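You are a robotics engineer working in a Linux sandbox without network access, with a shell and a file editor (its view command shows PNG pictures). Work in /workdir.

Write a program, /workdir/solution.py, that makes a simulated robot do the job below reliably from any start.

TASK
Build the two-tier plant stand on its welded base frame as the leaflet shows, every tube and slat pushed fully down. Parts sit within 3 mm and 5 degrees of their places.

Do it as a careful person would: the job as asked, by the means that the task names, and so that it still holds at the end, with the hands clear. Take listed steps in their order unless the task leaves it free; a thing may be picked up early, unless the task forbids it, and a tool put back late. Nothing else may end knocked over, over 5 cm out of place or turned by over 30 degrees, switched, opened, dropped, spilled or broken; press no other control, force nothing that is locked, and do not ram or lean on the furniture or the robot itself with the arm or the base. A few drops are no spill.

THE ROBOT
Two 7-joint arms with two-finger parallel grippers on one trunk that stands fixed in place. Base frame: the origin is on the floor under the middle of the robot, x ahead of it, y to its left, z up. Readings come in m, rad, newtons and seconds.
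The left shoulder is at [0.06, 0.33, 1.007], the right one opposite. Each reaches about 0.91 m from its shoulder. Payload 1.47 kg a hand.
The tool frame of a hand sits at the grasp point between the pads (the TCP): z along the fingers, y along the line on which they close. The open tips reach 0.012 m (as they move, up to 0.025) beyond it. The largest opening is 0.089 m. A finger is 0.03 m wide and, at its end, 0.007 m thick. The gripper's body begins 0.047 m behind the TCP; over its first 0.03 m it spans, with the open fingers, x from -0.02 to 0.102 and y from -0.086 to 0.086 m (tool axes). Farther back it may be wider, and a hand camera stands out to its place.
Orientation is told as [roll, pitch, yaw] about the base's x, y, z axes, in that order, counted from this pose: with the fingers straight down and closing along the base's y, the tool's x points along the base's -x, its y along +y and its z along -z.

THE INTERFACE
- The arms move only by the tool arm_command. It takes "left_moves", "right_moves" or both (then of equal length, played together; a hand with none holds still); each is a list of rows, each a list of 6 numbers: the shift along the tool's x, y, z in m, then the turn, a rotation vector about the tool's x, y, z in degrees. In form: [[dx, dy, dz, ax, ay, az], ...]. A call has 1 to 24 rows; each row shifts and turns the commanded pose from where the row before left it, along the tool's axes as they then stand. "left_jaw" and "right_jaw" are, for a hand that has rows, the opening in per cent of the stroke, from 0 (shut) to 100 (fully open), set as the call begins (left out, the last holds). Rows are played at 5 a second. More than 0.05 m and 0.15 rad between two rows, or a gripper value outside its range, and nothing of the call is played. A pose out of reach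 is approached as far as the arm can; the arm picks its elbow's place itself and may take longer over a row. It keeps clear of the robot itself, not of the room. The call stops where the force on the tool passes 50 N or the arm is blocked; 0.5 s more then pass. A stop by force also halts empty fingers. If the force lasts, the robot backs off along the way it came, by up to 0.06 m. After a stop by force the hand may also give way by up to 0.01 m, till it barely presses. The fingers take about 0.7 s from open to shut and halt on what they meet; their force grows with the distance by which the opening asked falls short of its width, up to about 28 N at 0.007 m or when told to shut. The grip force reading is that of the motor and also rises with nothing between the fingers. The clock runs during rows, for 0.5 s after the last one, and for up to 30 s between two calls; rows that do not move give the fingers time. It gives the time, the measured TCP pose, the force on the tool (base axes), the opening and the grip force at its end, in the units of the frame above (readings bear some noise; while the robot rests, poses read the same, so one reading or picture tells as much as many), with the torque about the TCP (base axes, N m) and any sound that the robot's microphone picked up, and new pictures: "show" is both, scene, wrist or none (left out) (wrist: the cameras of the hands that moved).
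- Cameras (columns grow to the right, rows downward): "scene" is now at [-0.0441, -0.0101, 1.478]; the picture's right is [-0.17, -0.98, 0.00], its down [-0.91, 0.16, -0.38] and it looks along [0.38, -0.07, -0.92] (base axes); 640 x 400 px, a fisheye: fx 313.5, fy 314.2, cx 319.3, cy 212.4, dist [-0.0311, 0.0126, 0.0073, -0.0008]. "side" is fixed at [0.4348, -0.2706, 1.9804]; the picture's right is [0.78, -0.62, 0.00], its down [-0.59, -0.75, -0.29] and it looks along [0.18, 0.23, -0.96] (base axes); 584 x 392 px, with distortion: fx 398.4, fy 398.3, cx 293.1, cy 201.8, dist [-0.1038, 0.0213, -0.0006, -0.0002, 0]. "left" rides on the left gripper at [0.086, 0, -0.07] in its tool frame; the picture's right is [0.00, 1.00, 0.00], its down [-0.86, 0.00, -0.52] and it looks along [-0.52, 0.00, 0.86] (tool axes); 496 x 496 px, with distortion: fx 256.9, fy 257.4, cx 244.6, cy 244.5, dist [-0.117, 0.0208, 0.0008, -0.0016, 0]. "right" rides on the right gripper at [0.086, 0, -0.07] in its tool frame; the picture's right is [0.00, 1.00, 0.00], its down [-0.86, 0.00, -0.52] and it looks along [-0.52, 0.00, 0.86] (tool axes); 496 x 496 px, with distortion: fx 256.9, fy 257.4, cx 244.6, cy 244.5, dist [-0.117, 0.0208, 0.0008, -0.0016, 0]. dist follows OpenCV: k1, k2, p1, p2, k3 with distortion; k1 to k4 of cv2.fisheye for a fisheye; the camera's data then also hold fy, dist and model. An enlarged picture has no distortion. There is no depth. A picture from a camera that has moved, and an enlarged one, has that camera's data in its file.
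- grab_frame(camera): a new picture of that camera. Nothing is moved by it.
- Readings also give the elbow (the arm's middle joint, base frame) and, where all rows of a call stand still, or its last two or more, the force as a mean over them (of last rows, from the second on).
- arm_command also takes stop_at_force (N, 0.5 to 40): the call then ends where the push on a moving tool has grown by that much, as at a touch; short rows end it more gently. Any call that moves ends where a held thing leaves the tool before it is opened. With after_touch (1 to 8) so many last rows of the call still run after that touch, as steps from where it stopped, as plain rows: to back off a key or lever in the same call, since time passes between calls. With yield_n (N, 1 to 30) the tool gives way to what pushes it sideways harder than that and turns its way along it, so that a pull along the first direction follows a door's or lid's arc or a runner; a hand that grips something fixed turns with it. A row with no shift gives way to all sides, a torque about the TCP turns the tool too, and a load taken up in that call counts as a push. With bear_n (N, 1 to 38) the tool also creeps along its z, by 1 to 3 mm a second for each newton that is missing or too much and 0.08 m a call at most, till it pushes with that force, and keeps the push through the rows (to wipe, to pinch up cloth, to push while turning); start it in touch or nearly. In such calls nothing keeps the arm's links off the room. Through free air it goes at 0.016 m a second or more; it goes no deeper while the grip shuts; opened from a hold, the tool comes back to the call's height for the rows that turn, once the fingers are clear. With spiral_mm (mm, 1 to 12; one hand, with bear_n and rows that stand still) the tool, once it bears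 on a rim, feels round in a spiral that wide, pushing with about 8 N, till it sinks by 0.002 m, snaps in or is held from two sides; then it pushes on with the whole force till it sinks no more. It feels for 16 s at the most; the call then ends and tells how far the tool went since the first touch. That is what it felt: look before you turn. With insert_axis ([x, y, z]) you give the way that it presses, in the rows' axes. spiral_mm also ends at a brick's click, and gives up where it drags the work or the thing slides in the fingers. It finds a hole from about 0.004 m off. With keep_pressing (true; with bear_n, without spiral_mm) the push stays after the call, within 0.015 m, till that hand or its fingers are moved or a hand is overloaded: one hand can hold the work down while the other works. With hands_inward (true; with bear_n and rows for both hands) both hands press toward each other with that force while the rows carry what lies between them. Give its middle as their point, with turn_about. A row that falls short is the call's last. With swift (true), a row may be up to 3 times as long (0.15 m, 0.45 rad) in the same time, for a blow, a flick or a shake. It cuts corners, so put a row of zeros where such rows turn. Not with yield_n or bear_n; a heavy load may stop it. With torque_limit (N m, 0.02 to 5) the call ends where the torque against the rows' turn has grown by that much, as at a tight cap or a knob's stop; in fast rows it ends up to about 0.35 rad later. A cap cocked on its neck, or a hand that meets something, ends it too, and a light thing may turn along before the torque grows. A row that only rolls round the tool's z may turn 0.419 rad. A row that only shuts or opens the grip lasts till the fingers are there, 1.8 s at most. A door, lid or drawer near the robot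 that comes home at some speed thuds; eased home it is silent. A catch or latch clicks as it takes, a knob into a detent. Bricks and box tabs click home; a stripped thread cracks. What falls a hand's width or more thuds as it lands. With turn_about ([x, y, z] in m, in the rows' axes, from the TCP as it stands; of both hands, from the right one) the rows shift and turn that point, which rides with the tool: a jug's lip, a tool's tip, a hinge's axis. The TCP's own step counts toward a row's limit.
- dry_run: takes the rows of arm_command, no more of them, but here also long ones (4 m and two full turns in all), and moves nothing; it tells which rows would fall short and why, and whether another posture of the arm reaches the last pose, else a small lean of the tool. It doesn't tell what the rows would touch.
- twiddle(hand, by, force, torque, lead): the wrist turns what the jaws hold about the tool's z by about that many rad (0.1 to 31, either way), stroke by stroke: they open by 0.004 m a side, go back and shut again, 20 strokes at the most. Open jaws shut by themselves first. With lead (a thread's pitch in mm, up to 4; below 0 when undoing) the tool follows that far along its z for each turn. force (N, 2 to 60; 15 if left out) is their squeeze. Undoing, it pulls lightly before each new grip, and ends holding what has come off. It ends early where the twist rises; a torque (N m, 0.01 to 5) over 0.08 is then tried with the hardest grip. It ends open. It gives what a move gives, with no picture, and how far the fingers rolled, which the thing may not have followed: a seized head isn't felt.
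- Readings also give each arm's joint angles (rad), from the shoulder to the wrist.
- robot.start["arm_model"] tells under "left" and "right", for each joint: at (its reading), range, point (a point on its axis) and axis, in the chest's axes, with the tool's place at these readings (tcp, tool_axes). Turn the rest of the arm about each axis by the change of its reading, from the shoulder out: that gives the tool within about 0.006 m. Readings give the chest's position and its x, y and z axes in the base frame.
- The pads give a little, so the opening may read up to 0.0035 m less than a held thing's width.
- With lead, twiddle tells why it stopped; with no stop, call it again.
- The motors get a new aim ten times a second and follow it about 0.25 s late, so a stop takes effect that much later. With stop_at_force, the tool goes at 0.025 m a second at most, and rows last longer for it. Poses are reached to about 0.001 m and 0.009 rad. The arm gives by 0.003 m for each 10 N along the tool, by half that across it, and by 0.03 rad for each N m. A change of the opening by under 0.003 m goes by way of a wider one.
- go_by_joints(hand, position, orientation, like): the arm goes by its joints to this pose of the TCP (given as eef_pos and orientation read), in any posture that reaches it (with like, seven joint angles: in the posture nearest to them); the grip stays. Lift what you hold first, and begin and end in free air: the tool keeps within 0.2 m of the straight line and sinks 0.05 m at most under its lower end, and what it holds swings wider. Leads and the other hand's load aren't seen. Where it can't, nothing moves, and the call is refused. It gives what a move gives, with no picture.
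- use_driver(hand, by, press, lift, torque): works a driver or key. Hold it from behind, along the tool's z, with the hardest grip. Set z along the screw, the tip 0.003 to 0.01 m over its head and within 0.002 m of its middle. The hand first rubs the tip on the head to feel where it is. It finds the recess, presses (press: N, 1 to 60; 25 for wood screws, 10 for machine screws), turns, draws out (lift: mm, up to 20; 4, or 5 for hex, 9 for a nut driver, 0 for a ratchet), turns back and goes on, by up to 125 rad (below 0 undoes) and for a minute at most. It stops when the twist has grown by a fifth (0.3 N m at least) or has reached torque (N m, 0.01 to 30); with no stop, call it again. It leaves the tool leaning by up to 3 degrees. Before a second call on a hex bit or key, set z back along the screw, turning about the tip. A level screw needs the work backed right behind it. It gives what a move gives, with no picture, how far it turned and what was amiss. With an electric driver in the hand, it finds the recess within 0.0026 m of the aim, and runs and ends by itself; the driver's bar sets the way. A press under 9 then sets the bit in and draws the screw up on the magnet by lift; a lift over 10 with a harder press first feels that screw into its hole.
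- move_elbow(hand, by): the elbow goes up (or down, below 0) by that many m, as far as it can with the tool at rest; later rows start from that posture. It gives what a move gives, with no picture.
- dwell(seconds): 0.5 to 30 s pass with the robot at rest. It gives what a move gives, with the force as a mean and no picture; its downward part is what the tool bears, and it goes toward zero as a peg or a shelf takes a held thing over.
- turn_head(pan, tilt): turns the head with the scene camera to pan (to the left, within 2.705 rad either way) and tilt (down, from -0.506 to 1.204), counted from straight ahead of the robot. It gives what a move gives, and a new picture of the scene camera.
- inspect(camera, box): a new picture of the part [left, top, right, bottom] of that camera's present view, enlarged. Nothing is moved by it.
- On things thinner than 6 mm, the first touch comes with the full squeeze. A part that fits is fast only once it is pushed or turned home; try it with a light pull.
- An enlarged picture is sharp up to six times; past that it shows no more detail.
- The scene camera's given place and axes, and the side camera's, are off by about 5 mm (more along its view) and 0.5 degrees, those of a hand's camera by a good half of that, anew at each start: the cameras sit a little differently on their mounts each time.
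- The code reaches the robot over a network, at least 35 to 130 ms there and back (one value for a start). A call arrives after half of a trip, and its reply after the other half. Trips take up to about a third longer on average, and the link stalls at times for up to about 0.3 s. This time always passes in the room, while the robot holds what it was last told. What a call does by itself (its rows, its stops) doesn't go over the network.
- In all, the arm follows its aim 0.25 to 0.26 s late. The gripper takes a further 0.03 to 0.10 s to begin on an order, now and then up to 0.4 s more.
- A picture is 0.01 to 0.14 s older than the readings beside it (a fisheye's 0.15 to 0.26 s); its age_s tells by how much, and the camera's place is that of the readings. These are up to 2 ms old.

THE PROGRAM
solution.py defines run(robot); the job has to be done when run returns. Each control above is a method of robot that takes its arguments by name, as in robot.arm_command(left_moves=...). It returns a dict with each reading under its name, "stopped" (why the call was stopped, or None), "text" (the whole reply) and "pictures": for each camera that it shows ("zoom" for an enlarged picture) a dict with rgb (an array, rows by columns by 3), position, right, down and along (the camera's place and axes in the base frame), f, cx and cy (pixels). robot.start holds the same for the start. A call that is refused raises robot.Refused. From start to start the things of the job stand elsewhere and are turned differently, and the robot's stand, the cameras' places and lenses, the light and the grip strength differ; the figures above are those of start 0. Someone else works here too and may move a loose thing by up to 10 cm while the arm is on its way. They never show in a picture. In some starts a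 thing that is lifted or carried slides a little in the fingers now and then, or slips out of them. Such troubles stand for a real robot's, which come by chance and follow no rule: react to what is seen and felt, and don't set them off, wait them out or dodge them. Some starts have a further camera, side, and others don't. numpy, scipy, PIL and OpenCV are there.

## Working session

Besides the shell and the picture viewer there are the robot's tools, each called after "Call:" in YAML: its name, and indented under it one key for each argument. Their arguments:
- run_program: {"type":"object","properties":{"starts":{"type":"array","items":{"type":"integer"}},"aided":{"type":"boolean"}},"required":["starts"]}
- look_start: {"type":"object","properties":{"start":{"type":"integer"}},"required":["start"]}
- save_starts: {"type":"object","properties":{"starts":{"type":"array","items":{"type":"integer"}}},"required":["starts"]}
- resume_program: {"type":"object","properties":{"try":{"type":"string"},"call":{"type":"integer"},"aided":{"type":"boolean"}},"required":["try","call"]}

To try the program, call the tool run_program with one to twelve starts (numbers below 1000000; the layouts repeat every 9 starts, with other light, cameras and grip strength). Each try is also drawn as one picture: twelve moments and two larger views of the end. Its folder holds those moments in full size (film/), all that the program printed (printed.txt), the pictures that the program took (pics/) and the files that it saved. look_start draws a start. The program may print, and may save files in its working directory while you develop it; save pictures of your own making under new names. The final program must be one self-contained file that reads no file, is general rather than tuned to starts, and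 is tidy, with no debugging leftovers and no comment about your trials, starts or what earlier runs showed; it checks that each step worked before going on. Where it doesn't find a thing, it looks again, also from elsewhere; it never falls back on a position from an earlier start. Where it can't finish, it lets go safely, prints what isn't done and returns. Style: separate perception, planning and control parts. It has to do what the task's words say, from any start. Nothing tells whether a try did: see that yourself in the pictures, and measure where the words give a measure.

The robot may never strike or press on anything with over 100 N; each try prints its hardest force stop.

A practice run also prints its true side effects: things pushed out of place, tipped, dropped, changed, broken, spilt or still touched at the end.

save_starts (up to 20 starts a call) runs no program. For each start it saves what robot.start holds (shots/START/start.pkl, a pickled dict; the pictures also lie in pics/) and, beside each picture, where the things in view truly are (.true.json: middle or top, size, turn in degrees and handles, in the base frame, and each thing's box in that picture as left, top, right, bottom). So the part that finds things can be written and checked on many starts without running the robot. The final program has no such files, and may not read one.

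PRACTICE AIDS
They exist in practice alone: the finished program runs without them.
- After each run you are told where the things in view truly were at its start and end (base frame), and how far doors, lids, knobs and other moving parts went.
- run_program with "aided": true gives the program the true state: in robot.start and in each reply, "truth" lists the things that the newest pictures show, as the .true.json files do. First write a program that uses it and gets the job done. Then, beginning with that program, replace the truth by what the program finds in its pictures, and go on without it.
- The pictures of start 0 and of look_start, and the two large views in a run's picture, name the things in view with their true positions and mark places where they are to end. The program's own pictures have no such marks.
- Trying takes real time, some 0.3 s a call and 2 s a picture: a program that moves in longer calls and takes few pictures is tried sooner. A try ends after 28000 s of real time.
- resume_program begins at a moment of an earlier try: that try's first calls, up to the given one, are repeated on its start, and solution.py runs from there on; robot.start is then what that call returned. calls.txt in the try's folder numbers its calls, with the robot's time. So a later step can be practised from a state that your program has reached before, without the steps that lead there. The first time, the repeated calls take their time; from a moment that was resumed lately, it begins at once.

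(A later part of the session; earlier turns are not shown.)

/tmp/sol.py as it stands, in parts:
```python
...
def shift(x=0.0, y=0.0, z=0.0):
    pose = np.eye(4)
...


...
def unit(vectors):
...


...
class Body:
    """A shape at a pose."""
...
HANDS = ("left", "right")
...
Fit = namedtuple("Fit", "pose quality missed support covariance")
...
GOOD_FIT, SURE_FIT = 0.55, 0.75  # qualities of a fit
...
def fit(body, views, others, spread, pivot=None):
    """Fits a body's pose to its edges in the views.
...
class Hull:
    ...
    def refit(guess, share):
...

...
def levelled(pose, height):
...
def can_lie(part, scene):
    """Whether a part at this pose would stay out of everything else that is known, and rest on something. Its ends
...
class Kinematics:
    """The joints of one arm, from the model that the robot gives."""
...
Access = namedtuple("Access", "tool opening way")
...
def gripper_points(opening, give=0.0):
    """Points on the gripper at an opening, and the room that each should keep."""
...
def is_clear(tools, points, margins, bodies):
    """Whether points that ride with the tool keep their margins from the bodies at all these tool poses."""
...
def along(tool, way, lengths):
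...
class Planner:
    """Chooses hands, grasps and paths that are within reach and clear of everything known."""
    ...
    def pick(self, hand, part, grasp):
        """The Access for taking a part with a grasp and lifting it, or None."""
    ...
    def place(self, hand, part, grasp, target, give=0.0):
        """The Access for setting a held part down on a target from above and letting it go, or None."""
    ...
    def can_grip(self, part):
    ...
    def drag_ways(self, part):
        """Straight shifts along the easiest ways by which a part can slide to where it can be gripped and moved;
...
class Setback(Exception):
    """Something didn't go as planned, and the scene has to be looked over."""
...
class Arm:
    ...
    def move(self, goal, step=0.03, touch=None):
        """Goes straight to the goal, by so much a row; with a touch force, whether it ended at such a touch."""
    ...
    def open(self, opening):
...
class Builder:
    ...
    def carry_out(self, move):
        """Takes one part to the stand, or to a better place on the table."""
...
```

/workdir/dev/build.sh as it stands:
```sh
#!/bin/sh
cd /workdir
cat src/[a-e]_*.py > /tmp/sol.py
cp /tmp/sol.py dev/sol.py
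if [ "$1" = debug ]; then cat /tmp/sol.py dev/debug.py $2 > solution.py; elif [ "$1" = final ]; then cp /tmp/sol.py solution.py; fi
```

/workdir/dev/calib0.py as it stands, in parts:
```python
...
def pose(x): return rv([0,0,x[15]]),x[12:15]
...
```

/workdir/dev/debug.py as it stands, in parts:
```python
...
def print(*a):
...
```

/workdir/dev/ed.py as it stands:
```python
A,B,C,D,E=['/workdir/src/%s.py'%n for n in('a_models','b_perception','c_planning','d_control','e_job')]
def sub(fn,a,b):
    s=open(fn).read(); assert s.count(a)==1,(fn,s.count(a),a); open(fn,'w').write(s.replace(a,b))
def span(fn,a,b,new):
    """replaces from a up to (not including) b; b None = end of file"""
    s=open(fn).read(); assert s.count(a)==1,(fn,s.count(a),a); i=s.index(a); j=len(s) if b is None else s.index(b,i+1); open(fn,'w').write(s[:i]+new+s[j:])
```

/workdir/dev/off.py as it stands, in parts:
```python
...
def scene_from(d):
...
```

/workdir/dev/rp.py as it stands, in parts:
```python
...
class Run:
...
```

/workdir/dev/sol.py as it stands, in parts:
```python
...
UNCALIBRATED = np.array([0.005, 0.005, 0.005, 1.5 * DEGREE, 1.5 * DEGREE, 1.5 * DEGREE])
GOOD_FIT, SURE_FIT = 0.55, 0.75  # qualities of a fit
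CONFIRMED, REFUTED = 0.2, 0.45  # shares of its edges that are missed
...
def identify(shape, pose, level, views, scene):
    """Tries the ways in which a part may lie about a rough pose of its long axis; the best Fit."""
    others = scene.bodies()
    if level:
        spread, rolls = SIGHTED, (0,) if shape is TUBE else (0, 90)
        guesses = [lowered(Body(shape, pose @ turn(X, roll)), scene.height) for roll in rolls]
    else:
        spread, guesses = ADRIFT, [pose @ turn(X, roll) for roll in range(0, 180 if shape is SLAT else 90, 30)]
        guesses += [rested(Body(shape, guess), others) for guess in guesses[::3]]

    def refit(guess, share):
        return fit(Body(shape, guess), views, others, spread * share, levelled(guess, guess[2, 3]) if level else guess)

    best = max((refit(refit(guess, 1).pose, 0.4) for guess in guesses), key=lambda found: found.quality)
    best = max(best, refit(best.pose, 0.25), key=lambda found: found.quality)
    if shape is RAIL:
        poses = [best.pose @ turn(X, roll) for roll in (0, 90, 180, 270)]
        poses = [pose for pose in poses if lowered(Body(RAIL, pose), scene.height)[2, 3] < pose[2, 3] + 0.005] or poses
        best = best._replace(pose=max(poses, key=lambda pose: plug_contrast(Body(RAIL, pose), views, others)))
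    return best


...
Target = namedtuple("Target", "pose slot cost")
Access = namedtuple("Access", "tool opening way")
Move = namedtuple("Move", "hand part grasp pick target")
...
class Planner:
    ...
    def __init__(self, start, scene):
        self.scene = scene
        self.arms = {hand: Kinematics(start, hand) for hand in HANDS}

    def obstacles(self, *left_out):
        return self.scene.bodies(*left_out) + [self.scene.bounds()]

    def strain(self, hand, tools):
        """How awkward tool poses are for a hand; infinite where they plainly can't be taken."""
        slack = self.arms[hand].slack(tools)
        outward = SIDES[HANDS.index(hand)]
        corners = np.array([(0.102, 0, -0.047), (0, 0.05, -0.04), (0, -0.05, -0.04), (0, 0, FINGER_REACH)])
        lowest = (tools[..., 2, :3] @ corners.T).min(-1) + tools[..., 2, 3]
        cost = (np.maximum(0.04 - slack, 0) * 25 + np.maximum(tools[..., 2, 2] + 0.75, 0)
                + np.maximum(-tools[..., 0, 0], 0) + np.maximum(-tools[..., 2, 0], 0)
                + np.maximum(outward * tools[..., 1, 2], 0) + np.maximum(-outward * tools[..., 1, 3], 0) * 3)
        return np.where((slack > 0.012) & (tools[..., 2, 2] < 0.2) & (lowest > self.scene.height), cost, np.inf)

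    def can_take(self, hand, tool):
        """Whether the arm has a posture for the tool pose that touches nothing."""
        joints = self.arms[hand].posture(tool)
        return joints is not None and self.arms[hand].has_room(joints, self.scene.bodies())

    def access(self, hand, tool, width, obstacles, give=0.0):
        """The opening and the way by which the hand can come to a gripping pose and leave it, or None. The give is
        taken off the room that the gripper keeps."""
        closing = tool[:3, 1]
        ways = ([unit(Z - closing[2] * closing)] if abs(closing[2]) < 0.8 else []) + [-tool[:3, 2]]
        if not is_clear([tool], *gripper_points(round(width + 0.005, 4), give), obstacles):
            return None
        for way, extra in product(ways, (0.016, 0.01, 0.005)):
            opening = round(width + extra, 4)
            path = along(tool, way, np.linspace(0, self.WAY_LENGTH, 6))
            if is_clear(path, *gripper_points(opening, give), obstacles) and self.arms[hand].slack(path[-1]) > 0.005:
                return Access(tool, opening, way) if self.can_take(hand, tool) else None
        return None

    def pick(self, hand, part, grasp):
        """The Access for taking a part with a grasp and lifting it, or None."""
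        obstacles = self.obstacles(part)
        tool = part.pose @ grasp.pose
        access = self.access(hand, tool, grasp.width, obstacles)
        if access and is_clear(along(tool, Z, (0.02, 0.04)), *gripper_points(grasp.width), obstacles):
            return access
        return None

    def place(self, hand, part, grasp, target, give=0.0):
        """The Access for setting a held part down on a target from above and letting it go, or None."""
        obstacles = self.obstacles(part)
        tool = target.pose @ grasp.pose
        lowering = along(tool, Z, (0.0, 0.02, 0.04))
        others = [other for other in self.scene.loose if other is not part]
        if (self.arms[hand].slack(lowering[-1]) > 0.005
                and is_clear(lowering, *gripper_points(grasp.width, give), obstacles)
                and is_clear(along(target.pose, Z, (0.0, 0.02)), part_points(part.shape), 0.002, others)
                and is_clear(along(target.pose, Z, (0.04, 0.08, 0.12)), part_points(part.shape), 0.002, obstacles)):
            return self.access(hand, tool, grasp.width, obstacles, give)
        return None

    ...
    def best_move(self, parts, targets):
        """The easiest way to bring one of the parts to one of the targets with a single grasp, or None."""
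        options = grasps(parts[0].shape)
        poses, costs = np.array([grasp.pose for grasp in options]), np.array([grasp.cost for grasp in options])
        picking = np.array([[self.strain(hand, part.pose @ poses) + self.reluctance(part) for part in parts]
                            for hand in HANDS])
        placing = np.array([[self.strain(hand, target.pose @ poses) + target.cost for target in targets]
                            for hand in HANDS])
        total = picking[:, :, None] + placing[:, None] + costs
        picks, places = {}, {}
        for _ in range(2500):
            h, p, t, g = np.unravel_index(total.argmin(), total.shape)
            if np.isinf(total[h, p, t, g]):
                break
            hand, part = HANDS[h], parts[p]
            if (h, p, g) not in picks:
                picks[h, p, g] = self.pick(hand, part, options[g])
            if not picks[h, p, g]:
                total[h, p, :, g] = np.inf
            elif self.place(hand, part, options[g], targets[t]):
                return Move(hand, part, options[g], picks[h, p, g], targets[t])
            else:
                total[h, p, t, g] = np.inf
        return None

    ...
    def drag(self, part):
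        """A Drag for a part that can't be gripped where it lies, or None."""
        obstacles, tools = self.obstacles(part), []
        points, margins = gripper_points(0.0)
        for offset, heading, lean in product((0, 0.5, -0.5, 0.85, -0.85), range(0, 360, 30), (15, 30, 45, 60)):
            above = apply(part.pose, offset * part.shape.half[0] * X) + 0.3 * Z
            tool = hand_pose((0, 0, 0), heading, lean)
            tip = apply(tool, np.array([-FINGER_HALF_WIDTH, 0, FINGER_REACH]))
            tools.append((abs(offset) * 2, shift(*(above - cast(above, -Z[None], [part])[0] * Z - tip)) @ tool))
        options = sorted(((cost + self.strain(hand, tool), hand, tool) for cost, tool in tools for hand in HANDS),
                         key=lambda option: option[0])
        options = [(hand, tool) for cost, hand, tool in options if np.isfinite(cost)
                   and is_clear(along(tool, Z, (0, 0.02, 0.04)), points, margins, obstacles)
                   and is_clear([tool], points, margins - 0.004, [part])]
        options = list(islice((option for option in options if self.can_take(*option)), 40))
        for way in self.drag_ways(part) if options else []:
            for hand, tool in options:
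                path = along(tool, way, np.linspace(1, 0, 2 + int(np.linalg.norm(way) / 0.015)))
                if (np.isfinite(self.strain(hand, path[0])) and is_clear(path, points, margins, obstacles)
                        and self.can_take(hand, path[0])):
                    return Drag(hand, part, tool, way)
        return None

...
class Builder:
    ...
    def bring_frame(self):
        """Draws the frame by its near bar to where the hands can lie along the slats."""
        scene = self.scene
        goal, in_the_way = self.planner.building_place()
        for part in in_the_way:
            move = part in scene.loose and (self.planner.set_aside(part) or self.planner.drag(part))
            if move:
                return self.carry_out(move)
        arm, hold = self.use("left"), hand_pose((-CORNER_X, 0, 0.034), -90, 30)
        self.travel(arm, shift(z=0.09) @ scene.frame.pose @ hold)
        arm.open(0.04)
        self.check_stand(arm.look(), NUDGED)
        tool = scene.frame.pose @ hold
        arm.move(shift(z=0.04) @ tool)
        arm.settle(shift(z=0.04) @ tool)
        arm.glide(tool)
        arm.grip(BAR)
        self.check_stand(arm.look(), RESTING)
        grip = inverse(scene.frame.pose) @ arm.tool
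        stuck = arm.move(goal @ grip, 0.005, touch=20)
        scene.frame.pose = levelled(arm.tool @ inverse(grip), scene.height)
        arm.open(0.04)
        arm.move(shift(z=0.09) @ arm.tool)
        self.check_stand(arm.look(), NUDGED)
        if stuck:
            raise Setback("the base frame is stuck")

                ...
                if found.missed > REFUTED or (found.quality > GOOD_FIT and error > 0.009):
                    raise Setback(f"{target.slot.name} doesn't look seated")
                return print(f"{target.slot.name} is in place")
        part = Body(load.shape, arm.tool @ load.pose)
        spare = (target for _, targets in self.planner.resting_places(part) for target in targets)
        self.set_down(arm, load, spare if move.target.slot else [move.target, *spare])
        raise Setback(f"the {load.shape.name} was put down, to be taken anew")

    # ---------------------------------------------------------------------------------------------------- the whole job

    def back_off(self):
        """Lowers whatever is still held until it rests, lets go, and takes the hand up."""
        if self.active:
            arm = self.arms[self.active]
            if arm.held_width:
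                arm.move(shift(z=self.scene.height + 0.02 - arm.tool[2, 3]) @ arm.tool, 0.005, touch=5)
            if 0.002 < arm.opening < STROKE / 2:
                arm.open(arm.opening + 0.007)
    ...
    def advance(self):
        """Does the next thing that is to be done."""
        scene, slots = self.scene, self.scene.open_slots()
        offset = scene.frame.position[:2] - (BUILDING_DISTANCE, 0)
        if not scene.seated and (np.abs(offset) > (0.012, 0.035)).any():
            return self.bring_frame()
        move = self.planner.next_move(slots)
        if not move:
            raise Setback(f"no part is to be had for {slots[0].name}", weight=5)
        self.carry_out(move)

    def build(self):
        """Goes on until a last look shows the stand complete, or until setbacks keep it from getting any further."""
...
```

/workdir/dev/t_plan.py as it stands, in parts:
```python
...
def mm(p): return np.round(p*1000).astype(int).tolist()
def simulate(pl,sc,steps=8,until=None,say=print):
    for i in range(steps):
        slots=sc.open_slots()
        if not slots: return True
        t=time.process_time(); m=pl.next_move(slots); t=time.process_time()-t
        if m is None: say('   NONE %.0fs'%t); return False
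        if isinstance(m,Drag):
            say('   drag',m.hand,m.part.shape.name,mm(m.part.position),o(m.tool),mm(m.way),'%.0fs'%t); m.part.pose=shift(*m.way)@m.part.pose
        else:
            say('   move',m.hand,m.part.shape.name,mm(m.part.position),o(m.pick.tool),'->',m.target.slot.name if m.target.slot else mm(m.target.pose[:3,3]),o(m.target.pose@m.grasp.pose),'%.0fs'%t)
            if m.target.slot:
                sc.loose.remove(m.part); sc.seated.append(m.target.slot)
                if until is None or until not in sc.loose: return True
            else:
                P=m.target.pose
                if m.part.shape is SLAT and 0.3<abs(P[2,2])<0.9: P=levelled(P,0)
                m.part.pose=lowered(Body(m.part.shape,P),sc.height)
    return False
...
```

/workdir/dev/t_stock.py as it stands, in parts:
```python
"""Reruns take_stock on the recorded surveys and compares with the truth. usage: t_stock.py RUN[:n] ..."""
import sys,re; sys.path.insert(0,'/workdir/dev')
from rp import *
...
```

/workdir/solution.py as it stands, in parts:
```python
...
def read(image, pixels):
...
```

View /tmp/a.png

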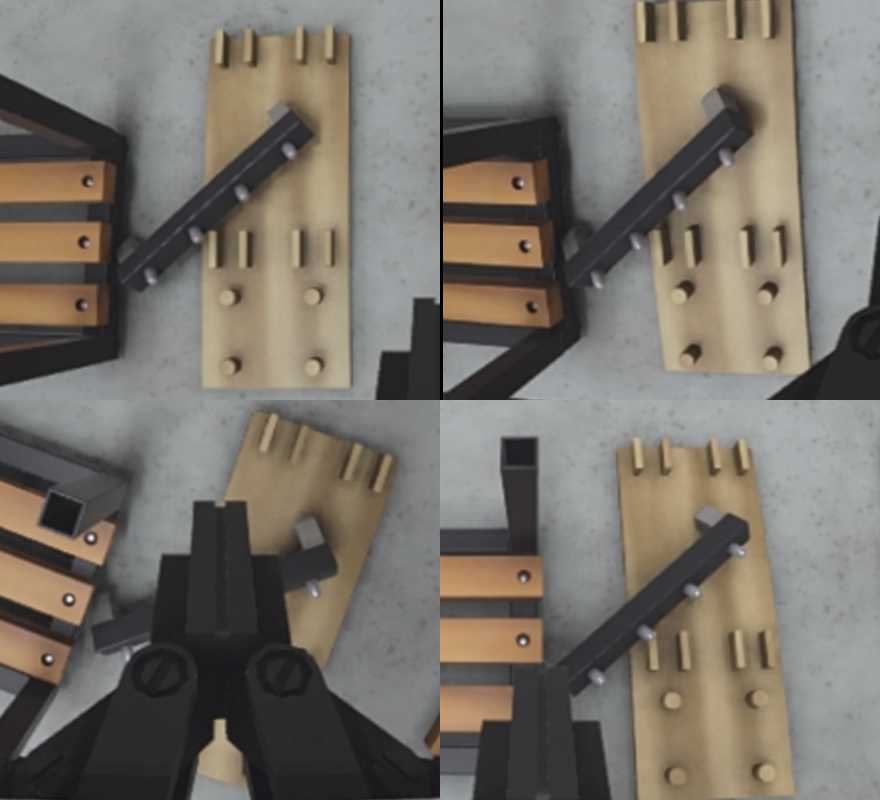

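```bash
cd /workdir && export OMP_NUM_THREADS=1 OPENBLAS_NUM_THREADS=1 && python - <<'E'
import sys; sys.path.insert(0,'dev')
from ed import *
sub(B,'''    best = max((refit(refit(guess, 1).pose, 0.4) for guess in guesses), key=lambda found: found.quality)
    best = max(best, refit(best.pose, 0.25), key=lambda found: found.quality)
''','''    def merit(found):
        return found.quality > GOOD_FIT and can_lie(Body(shape, found.pose), scene), found.quality

    best = max((refit(refit(guess, 1).pose, 0.4) for guess in guesses), key=merit)
    best = max(best, refit(best.pose, 0.25), key=merit)
''')
sub(B,'''        return fit(Body(shape, guess), views, others, spread * share, levelled(guess, guess[2, 3]) if level else guess)
''','''        found = fit(Body(shape, guess), views, others, spread * share, levelled(guess, guess[2, 3]) if level else guess)
        flawless = found.missed < 0.05 and found.support > 60
        return found._replace(quality=max(found.quality, FAIR_FIT * flawless))
''')
sub(B,'''    """Tries the ways in which a part may lie about a rough pose of its long axis; the best Fit."""''',
'''    """Tries the ways in which a part may lie about a rough pose of its long axis; the best Fit. One that misses no
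    edge is fair even where the part's ends don't show."""''')
sub(B,'GOOD_FIT, SURE_FIT = 0.55, 0.75','GOOD_FIT, FAIR_FIT, SURE_FIT = 0.55, 0.65, 0.75')
E
dev/build.sh; (python dev/t_stock.py 012_start15 012_start16 012_start17 012_start18 > /tmp/s1.txt 2>&1 &) ; timeout 570 python dev/t_stock.py 012_start19 012_start20 012_start21 012_start22 > /tmp/s2.txt 2>&1; sleep 5; cat /tmp/s1.txt /tmp/s2.txt
```

```text
012_start15 164 True 16s ['upright e1 tilt62']
012_start15 283 True 10s ['top rail e1 tilt85']
012_start15 310 True 8s ['top rail e1 tilt90']
012_start15 359 True 9s []
012_start15 461 True 6s []
012_start15 501 True 8s []
012_start16 70 True 9s []
012_start16 171 True 7s []
012_start16 228 True 34s ['upright e0 tilt90']
012_start16 355 True 13s ['upright e1 tilt90']
012_start17 91 True 13s []
012_start17 124 True 12s []
012_start17 175 True 15s []
012_start17 255 True 24s []
012_start17 379 True 42s ['top rail e3 tilt123']
012_start17 405 True 23s ['top rail e2 tilt122']
012_start17 497 True 12s []
012_start17 558 True 5s []
012_start18 96 True 19s ['slat e0 tilt5']
012_start18 216 True 8s []
012_start18 317 True 17s ['top rail e0 tilt90']
012_start18 356 True 20s ['top rail e1 tilt87']
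012_start18 395 True 37s ['top rail e1 tilt90']
012_start19 63 True 7s []
012_start19 117 True 9s ['slat e1 tilt90']
012_start19 156 True 8s []
012_start19 192 True 10s []
012_start19 326 True 6s []
012_start19 416 True 9s ['upright e1 tilt90']
012_start19 502 True 12s ['top rail e1 tilt90']
012_start19 541 True 12s ['top rail e1 tilt90']
012_start19 567 True 13s ['top rail e0 tilt90']
012_start19 594 True 14s ['top rail e1 tilt90']
012_start19 620 True 11s ['top rail e1 tilt90']
012_start19 648 True 4s ['top rail e1 tilt90']
012_start19 673 True 5s ['top rail e1 tilt90']
012_start19 699 True 8s ['top rail e1 tilt90']
012_start19 726 True 8s ['top rail e1 tilt90']
012_start19 752 True 8s ['top rail e1 tilt90']
012_start19 805 True 8s ['top rail e1 tilt90']
012_start19 885 True 16s ['top rail e1 tilt90']
012_start19 938 True 6s ['top rail e1 tilt90']
012_start20 96 True 12s []
012_start20 176 True 18s []
012_start20 301 True 9s []
012_start20 421 True 12s []
012_start20 487 True 5s []
012_start21 69 True 6s []
012_start21 176 True 6s []
012_start21 257 True 17s ['upright e1 tilt69']
012_start21 340 True 21s []
012_start21 400 True 13s []
012_start21 428 True 16s []
012_start21 536 True 9s []
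012_start22 95 True 13s []
012_start22 220 True 23s ['upright e0 tilt90', 'top rail e2 tilt13']
012_start22 267 True 13s ['upright e0 tilt90', 'top rail e2 tilt13']
012_start22 346 True 14s ['top rail e2 tilt13']
012_start22 471 True 7s []
```

```bash
cd /workdir && export OMP_NUM_THREADS=1 OPENBLAS_NUM_THREADS=1 && rm -rf /tmp/devc && cp -r dev /tmp/devc && sed -i "s#/workdir/dev#/tmp/devc#" /tmp/devc/*.py && (nohup python /tmp/devc/t_stock.py 010_start0 010_start1 010_start2 010_start3 010_start4 010_start5 010_start6 010_start7 012_start18:694:720 > /tmp/s3.txt 2>&1 &) ; python - <<'E'
import sys; sys.path.insert(0,'dev')
from ed import *
sub(C,'''        self.arms = {hand: Kinematics(start, hand) for hand in HANDS}

''','''        self.arms = {hand: Kinematics(start, hand) for hand in HANDS}
        self.tried_tools, self.tried_drags = [], []

    def remember(self, move):
        """Notes a move that is being tried, so that what keeps failing gives way to something else."""
        if isinstance(move, Drag):
            self.tried_drags.append((move.part.position.copy(), move.way))
        else:
            self.tried_tools += [(move.hand, move.pick.tool), (move.hand, move.target.pose @ move.grasp.pose)]

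    def forget(self):
        self.tried_tools, self.tried_drags = [], []

    def tries(self, hand, tools):
        """How often the hand has been at about these tool poses in vain."""
        offsets = [(tools - tool)[..., :3, :] / [0.5, 0.5, 0.5, 0.03] for tried, tool in self.tried_tools if tried == hand]
        return sum(np.exp(-(offset ** 2).sum((-2, -1))) for offset in offsets)

    def is_futile(self, part, way):
        """Whether the part was drawn about this way before, and stayed where it was."""
        return any(np.linalg.norm(part.position - position) < 0.3 * np.linalg.norm(tried) and unit(way) @ unit(tried) > 0.8
                   for position, tried in self.tried_drags)

''')
E
grep -n "strain(" src/*.py
```

```text
src/c_planning.py:212:    def strain(self, hand, tools):
src/c_planning.py:272:        picking = np.array([[self.strain(hand, part.pose @ poses) + self.reluctance(part) for part in parts]
src/c_planning.py:274:        placing = np.array([[self.strain(hand, target.pose @ poses) + target.cost for target in targets]
src/c_planning.py:320:                   for hand in HANDS for g in np.flatnonzero(np.isfinite(self.strain(hand, poses))))
src/c_planning.py:339:                due = ~found & (np.minimum(*(self.strain(hand, tools) for hand in HANDS)) < 2)
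src/c_planning.py:391:        options = sorted(((cost + self.strain(hand, tool), hand, tool) for cost, tool in tools for hand in HANDS),
src/c_planning.py:400:                if (np.isfinite(self.strain(hand, path[0])) and is_clear(path, points, margins, obstacles)
src/e_job.py:184:            if np.isfinite(self.planner.strain(arm.hand, shift(z=0.004) @ target.pose @ grasp.pose)):
```

```bash
cd /workdir && export OMP_NUM_THREADS=1 OPENBLAS_NUM_THREADS=1 && python - <<'E'
import sys; sys.path.insert(0,'dev')
from ed import *
sub(C,'''        """Notes a move that is being tried, so that what keeps failing gives way to something else."""''',
'''        """Notes a move that ended in a setback, so that what keeps failing gives way to something else."""''')
sub(C,'''        return np.where((slack > 0.012) & (tools[..., 2, 2] < 0.2) & (lowest > self.scene.height), cost, np.inf)
''','''        tries = self.tries(hand, tools)
        possible = (slack > 0.012) & (tools[..., 2, 2] < 0.2) & (lowest > self.scene.height) & (tries < 2.5)
        return np.where(possible, cost + 2 * np.maximum(tries - 1, 0), np.inf)
''')
sub(C,'''        for way in self.drag_ways(part) if options else []:
''','''        for way in (way for way in (self.drag_ways(part) if options else []) if not self.is_futile(part, way)):
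''')
sub(E,'''        if not move:
            raise Setback(f"no part is to be had for {slots[0].name}", weight=5)
        self.carry_out(move)
''','''        if not move:
            self.planner.forget()
            raise Setback(f"no part is to be had for {slots[0].name}", weight=5)
        self.attempt(move)
''')
sub(E,'''                return self.carry_out(move)
''','''                return self.attempt(move)
''')
sub(E,'''    # ---------------------------------------------------------------------------------------------------- the whole job
''','''    def attempt(self, move):
        try:
            self.carry_out(move)
        except Setback:
            self.planner.remember(move)
            raise

    # ---------------------------------------------------------------------------------------------------- the whole job
''')
E
dev/build.sh; cat > /tmp/give.py <<'E'
import sys,glob; sys.path.insert(0,'/workdir/dev')
from t_plan import *
gp=sol.gripper_points
starts={}
for fn in sorted(glob.glob('/tmp/scenes/012*.pkl')):
    a=fn.split('/')[-1][:-4]; name=a.rsplit('_',1)[0]
    if name not in starts: starts[name]=Run(name).rec[0][2]
    sc=scene_from(pickle.load(open(fn,'rb'))); pl=Planner(starts[name],sc)
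    for p in sc.loose:
        if pl.can_grip(p): continue
        res=[]
        for g in (0.002,0.004):
            sol.gripper_points=lambda o,give=0.0: gp(o,give+g)
            res.append(pl.can_grip(p)); sol.gripper_points=gp
        print(a,p.shape.name,mm(p.position),p.pose[:3,0].round(1),p.pose[:3,2].round(1),res,flush=True)
E
timeout 500 python /tmp/give.py; cat /tmp/s3.txt | grep -E "MISSED|GHOST|False|Error"; wc -l /tmp/s3.txt
```

```text
012_start15_283 top rail [700, -159, 751] [1.  0.1 0. ] [ 0.1 -1.   0. ] [True, True]
012_start16_355 upright [654, 38, 789] [ 0.  1. -0.] [0.3 0.  0.9] [False, False]
012_start17_124 slat [751, 316, 747] [-1.  0. -0.] [-0.  0.  1.] [False, True]
012_start17_124 slat [773, 279, 747] [-1.  0. -0.] [-0. -0.  1.] [False, True]
012_start17_175 slat [751, 316, 747] [-1.  0. -0.] [-0.  0.  1.] [False, True]
012_start17_175 slat [773, 279, 747] [-1.  0. -0.] [-0. -0.  1.] [False, True]
012_start17_255 slat [751, 316, 747] [-1.  0. -0.] [0. 0. 1.] [False, True]
012_start17_255 slat [773, 279, 747] [-1.  0. -0.] [-0. -0.  1.] [False, False]
012_start17_379 slat [751, 316, 747] [-1.  0. -0.] [0. 0. 1.] [False, True]
012_start17_379 slat [773, 279, 747] [-1.  0. -0.] [-0. -0.  1.] [False, True]
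012_start17_379 top rail [746, -199, 764] [-1.   0.1  0. ] [ 0.1  0.8 -0.6] [True, True]
012_start17_405 slat [751, 316, 747] [-1.  0.  0.] [0. 0. 1.] [False, True]
012_start17_405 slat [773, 279, 747] [-1.  0. -0.] [-0. -0.  1.] [False, False]
012_start19_541 top rail [873, -138, 750] [-1.   0.1 -0. ] [ 0.1  1.  -0. ] [False, False]
012_start19_567 top rail [865, -139, 750] [-1.   0.1 -0. ] [ 0.1  1.  -0. ] [False, False]
012_start19_594 top rail [858, -120, 750] [-1.   0.1 -0. ] [ 0.1  1.  -0. ] [False, False]
012_start19_620 top rail [860, -58, 750] [-0.9  0.5 -0. ] [ 0.5  0.9 -0. ] [False, False]
012_start19_648 top rail [852, -49, 750] [-0.9  0.5  0. ] [ 0.5  0.9 -0. ] [False, False]
012_start19_673 top rail [849, -46, 751] [-0.9  0.5  0. ] [ 0.5  0.9 -0. ] [False, False]
012_start19_699 top rail [842, -37, 751] [-0.9  0.5  0. ] [ 0.5  0.9 -0. ] [False, False]
012_start19_726 top rail [839, -37, 750] [-0.9  0.5 -0. ] [ 0.5  0.9 -0. ] [False, False]
012_start19_752 top rail [839, -38, 750] [-0.9  0.5 -0. ] [ 0.5  0.9 -0. ] [False, False]
012_start19_805 top rail [839, -39, 751] [-0.9  0.5 -0. ] [ 0.5  0.9 -0. ] [False, False]
012_start19_885 top rail [839, -40, 750] [-0.9  0.5 -0. ] [ 0.5  0.9 -0. ] [False, False]
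012_start19_938 top rail [839, -42, 751] [-0.9  0.5 -0. ] [ 0.5  0.9 -0. ] [False, False]
012_start21_400 slat [861, 147, 748] [-0.3  0.9  0. ] [0. 0. 1.] [False, False]
012_start22_220 upright [682, -202, 758] [-1.   0.1  0. ] [0. 0. 1.] [True, True]
5 /tmp/s3.txt
```

```bash
cd /workdir && export OMP_NUM_THREADS=1 OPENBLAS_NUM_THREADS=1 && python - <<'E'
import sys; sys.path.insert(0,'dev')
from ed import *
span(C,'        self.tried_tools, self.tried_drags = [], []\n\n    def remember','    def obstacles(','''        self.tried = []  # the moves that ended in a setback, and where their parts lay

    def remember(self, move):
        """Notes a move, so that what keeps failing gives way to something else."""
        self.tried.append((move, move.part.position.copy()))

    def tries(self, hand, tools):
        """How often a move of the hand that had about these tool poses has failed."""
        moves = [move for move, _ in self.tried if isinstance(move, Move) and move.hand == hand]
        failed = [tool for move in moves for tool in (move.pick.tool, move.target.pose @ move.grasp.pose)]
        return sum(np.exp(-(((tools - tool) / [0.5, 0.5, 0.5, 0.03]) ** 2).sum((-2, -1))) for tool in failed)

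    def tried_on(self, part):
        """The moves that have left the part where it is."""
        return [move for move, position in self.tried if np.linalg.norm(position - part.position) < 0.004]

''')
sub(C,'''        for way in (way for way in (self.drag_ways(part) if options else []) if not self.is_futile(part, way)):
            for hand, tool in options:
''','''        futile = [unit(move.way) for move in self.tried_on(part) if isinstance(move, Drag)]
        for way in self.drag_ways(part) if options else []:
            for hand, tool in options if all(unit(way) @ other < 0.8 for other in futile) else []:
''')
sub(E,'self.planner.forget()','self.planner.tried.clear()')
sub(C,'Access = namedtuple("Access", "tool opening way")','Access = namedtuple("Access", "tool opening way give")')
sub(C,'return Access(tool, opening, way) if','return Access(tool, opening, way, give) if')
span(C,'        """The Access for taking a part with a grasp and lifting it, or None."""','    def place(','''        """The Access for taking a part with a grasp and lifting it, or None. A tight one is given two tries."""
        obstacles, tool = self.obstacles(part), part.pose @ grasp.pose
        for give in (0.0, 0.002) if len(self.tried_on(part)) < 2 else (0.0,):
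            access = self.access(hand, tool, grasp.width, obstacles, give)
            if access and is_clear(along(tool, Z, (0.02, 0.04)), *gripper_points(grasp.width, give), obstacles):
                return access
        return None

''')
sub(C,'''                picks[h, p, g] = self.pick(hand, part, options[g])
            if not picks[h, p, g]:
                total[h, p, :, g] = np.inf
            elif''','''                picks[h, p, g] = pick = self.pick(hand, part, options[g])
                total[h, p, :, g] += 2000 * pick.give if pick else np.inf
            elif''')
sub(C,'''        picks, places = {}, {}
        for _ in range(2500):''','''        picks = {}
        for _ in range(3000):''')
sub(B,'''        return found.quality > GOOD_FIT and can_lie(Body(shape, found.pose), scene), found.quality
''','''        square = np.abs(found.pose[2, :3]).max() > 0.995
        return found.quality > GOOD_FIT and can_lie(Body(shape, found.pose), scene), found.quality + 0.2 * square
''')
E
dev/build.sh; python dev/t_stock.py 012_start16:355:228; cat /tmp/s3.txt | grep -E "MISSED|GHOST|False|Error"; wc -l /tmp/s3.txt; cp /tmp/scenes/012* /tmp/scenes0/; timeout 400 python dev/t_plan.py 012_start16_355 012_start15_283 012_start17_379 012_start22_220 012_start19_541 012_start19_699
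```

```text
012_start16 228 True 26s ['upright e0 tilt90']
012_start16 355 True 14s ['upright e1 tilt90']
11 /tmp/s3.txt
012_start16_355 6
   drag left upright [654, 38, 789] (0, 15, 0) [-30, 0, 0] 9s
   move right upright [624, 38, 789] (-103, 34, 19) -> upright 4 (89, 60, 0) 0s
012_start15_283 8
   move right top rail [700, -159, 751] (3, 10, 0) -> top rail 2 (-170, 90, 90) 2s
012_start17_379 8
   drag right top rail [746, -199, 764] (30, 15, 0) [0, -10, 0] 24s
   drag right top rail [746, -209, 764] (30, 15, 0) [10, 0, 0] 23s
   drag right top rail [756, -209, 764] (30, 15, 0) [40, -10, 0] 15s
   drag right top rail [796, -219, 764] (30, 30, 0) [-10, 0, 0] 27s
   drag right top rail [786, -219, 764] (30, 30, 0) [0, -40, 0] 20s
   move right top rail [786, -259, 764] (13, 47, 38) -> top rail 2 (-30, 90, -90) 0s
012_start22_220 5
   move right upright [655, -239, 808] (88, 30, 0) -> upright 3 (90, 30, 0) 0s
012_start19_541 8
   drag right top rail [873, -138, 750] (30, 30, 0) [-50, -50, 0] 6s
   move right top rail [823, -188, 750] (-6, 45, 0) -> top rail 2 (-46, 90, -90) 0s
012_start19_699 8
   drag left top rail [842, -37, 751] (0, 30, 0) [-20, 10, 0] 5s
   drag right top rail [822, -27, 751] (0, 30, 0) [0, 10, 0] 7s
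   drag left top rail [822, -17, 751] (0, 30, 0) [0, 10, 0] 7s
   drag left top rail [822, -7, 751] (0, 30, 0) [0, -10, 0] 7s
   drag left top rail [822, -17, 751] (0, 30, 0) [0, 10, 0] 7s
   drag left top rail [822, -7, 751] (0, 30, 0) [0, -10, 0] 7s
   drag left top rail [822, -17, 751] (0, 30, 0) [0, 10, 0] 7s
   drag left top rail [822, -7, 751] (0, 30, 0) [0, -10, 0] 7s
```

```bash
cd /workdir && export OMP_NUM_THREADS=1 OPENBLAS_NUM_THREADS=1 && python - <<'E'
import sys; sys.path.insert(0,'dev')
from ed import *
sub(C,'''        futile = [unit(move.way) for move in self.tried_on(part) if isinstance(move, Drag)]
        for way in self.drag_ways(part) if options else []:
            for hand, tool in options if all(unit(way) @ other < 0.8 for other in futile) else []:
''','''        for way in self.drag_ways(part) if options else []:
            for hand, tool in [] if self.is_futile(part, way) else options:
''')
sub(C,'''    def obstacles(self, *left_out):''','''    def is_futile(self, part, way):
        """Whether drawing a part this way has failed to move it before, or would lead back to where it lay."""
        return (any(unit(way) @ unit(move.way) > 0.8 for move in self.tried_on(part) if isinstance(move, Drag))
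                or any(np.linalg.norm(part.position + way - position) < 0.008 for _, position in self.tried))

    def obstacles(self, *left_out):''')
sub('dev/t_plan.py',"; m.part.pose=shift(*m.way)@m.part.pose","; pl.remember(m); m.part.pose=shift(*m.way)@m.part.pose")
sub('dev/t_plan.py',"steps=8","steps=14")
E
dev/build.sh; timeout 500 python dev/t_plan.py 012_start19_699 012_start19_938;  cat /tmp/s3.txt | grep -E "MISSED|GHOST|False|Error"; wc -l /tmp/s3.txt
```

```text
012_start19_699 8
   drag left top rail [842, -37, 751] (0, 30, 0) [-20, 10, 0] 5s
   drag right top rail [822, -27, 751] (0, 30, 0) [0, 10, 0] 8s
   drag left top rail [822, -17, 751] (0, 30, 0) [0, 10, 0] 7s
   drag left top rail [822, -7, 751] (0, 30, 0) [-20, 10, 0] 6s
   drag left top rail [802, 3, 751] (30, 45, 0) [0, 40, 0] 4s
   drag right top rail [802, 43, 751] (60, 30, 0) [0, -10, 0] 8s
   drag left top rail [802, 33, 751] (0, 30, 0) [0, -20, 0] 8s
   drag left top rail [802, 13, 751] (0, 30, 0) [0, 10, 0] 4s
   NONE 16s
012_start19_938 8
   drag left top rail [839, -42, 751] (-30, 30, 0) [-30, 10, 0] 5s
   move left top rail [809, -32, 751] (-31, 20, 0) -> [680, 240, 750] (0, 20, 0) 1s
   move left top rail [680, 240, 750] (0, 55, 0) -> top rail 2 (-56, 90, -90) 0s
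010_start1 397 True 28s ['MISSED upright [0.62, -0.134, 0.75] -100.0 90', 'upright e1 tilt69', 'upright e2 tilt29', 'top rail e1 tilt4']
23 /tmp/s3.txt
```

```bash
cd /workdir && dev/build.sh debug dev/x_drop.py && python -c "import ast;ast.parse(open('solution.py').read())" && cp -r src /tmp/src_013
```

```text
(no output)
```

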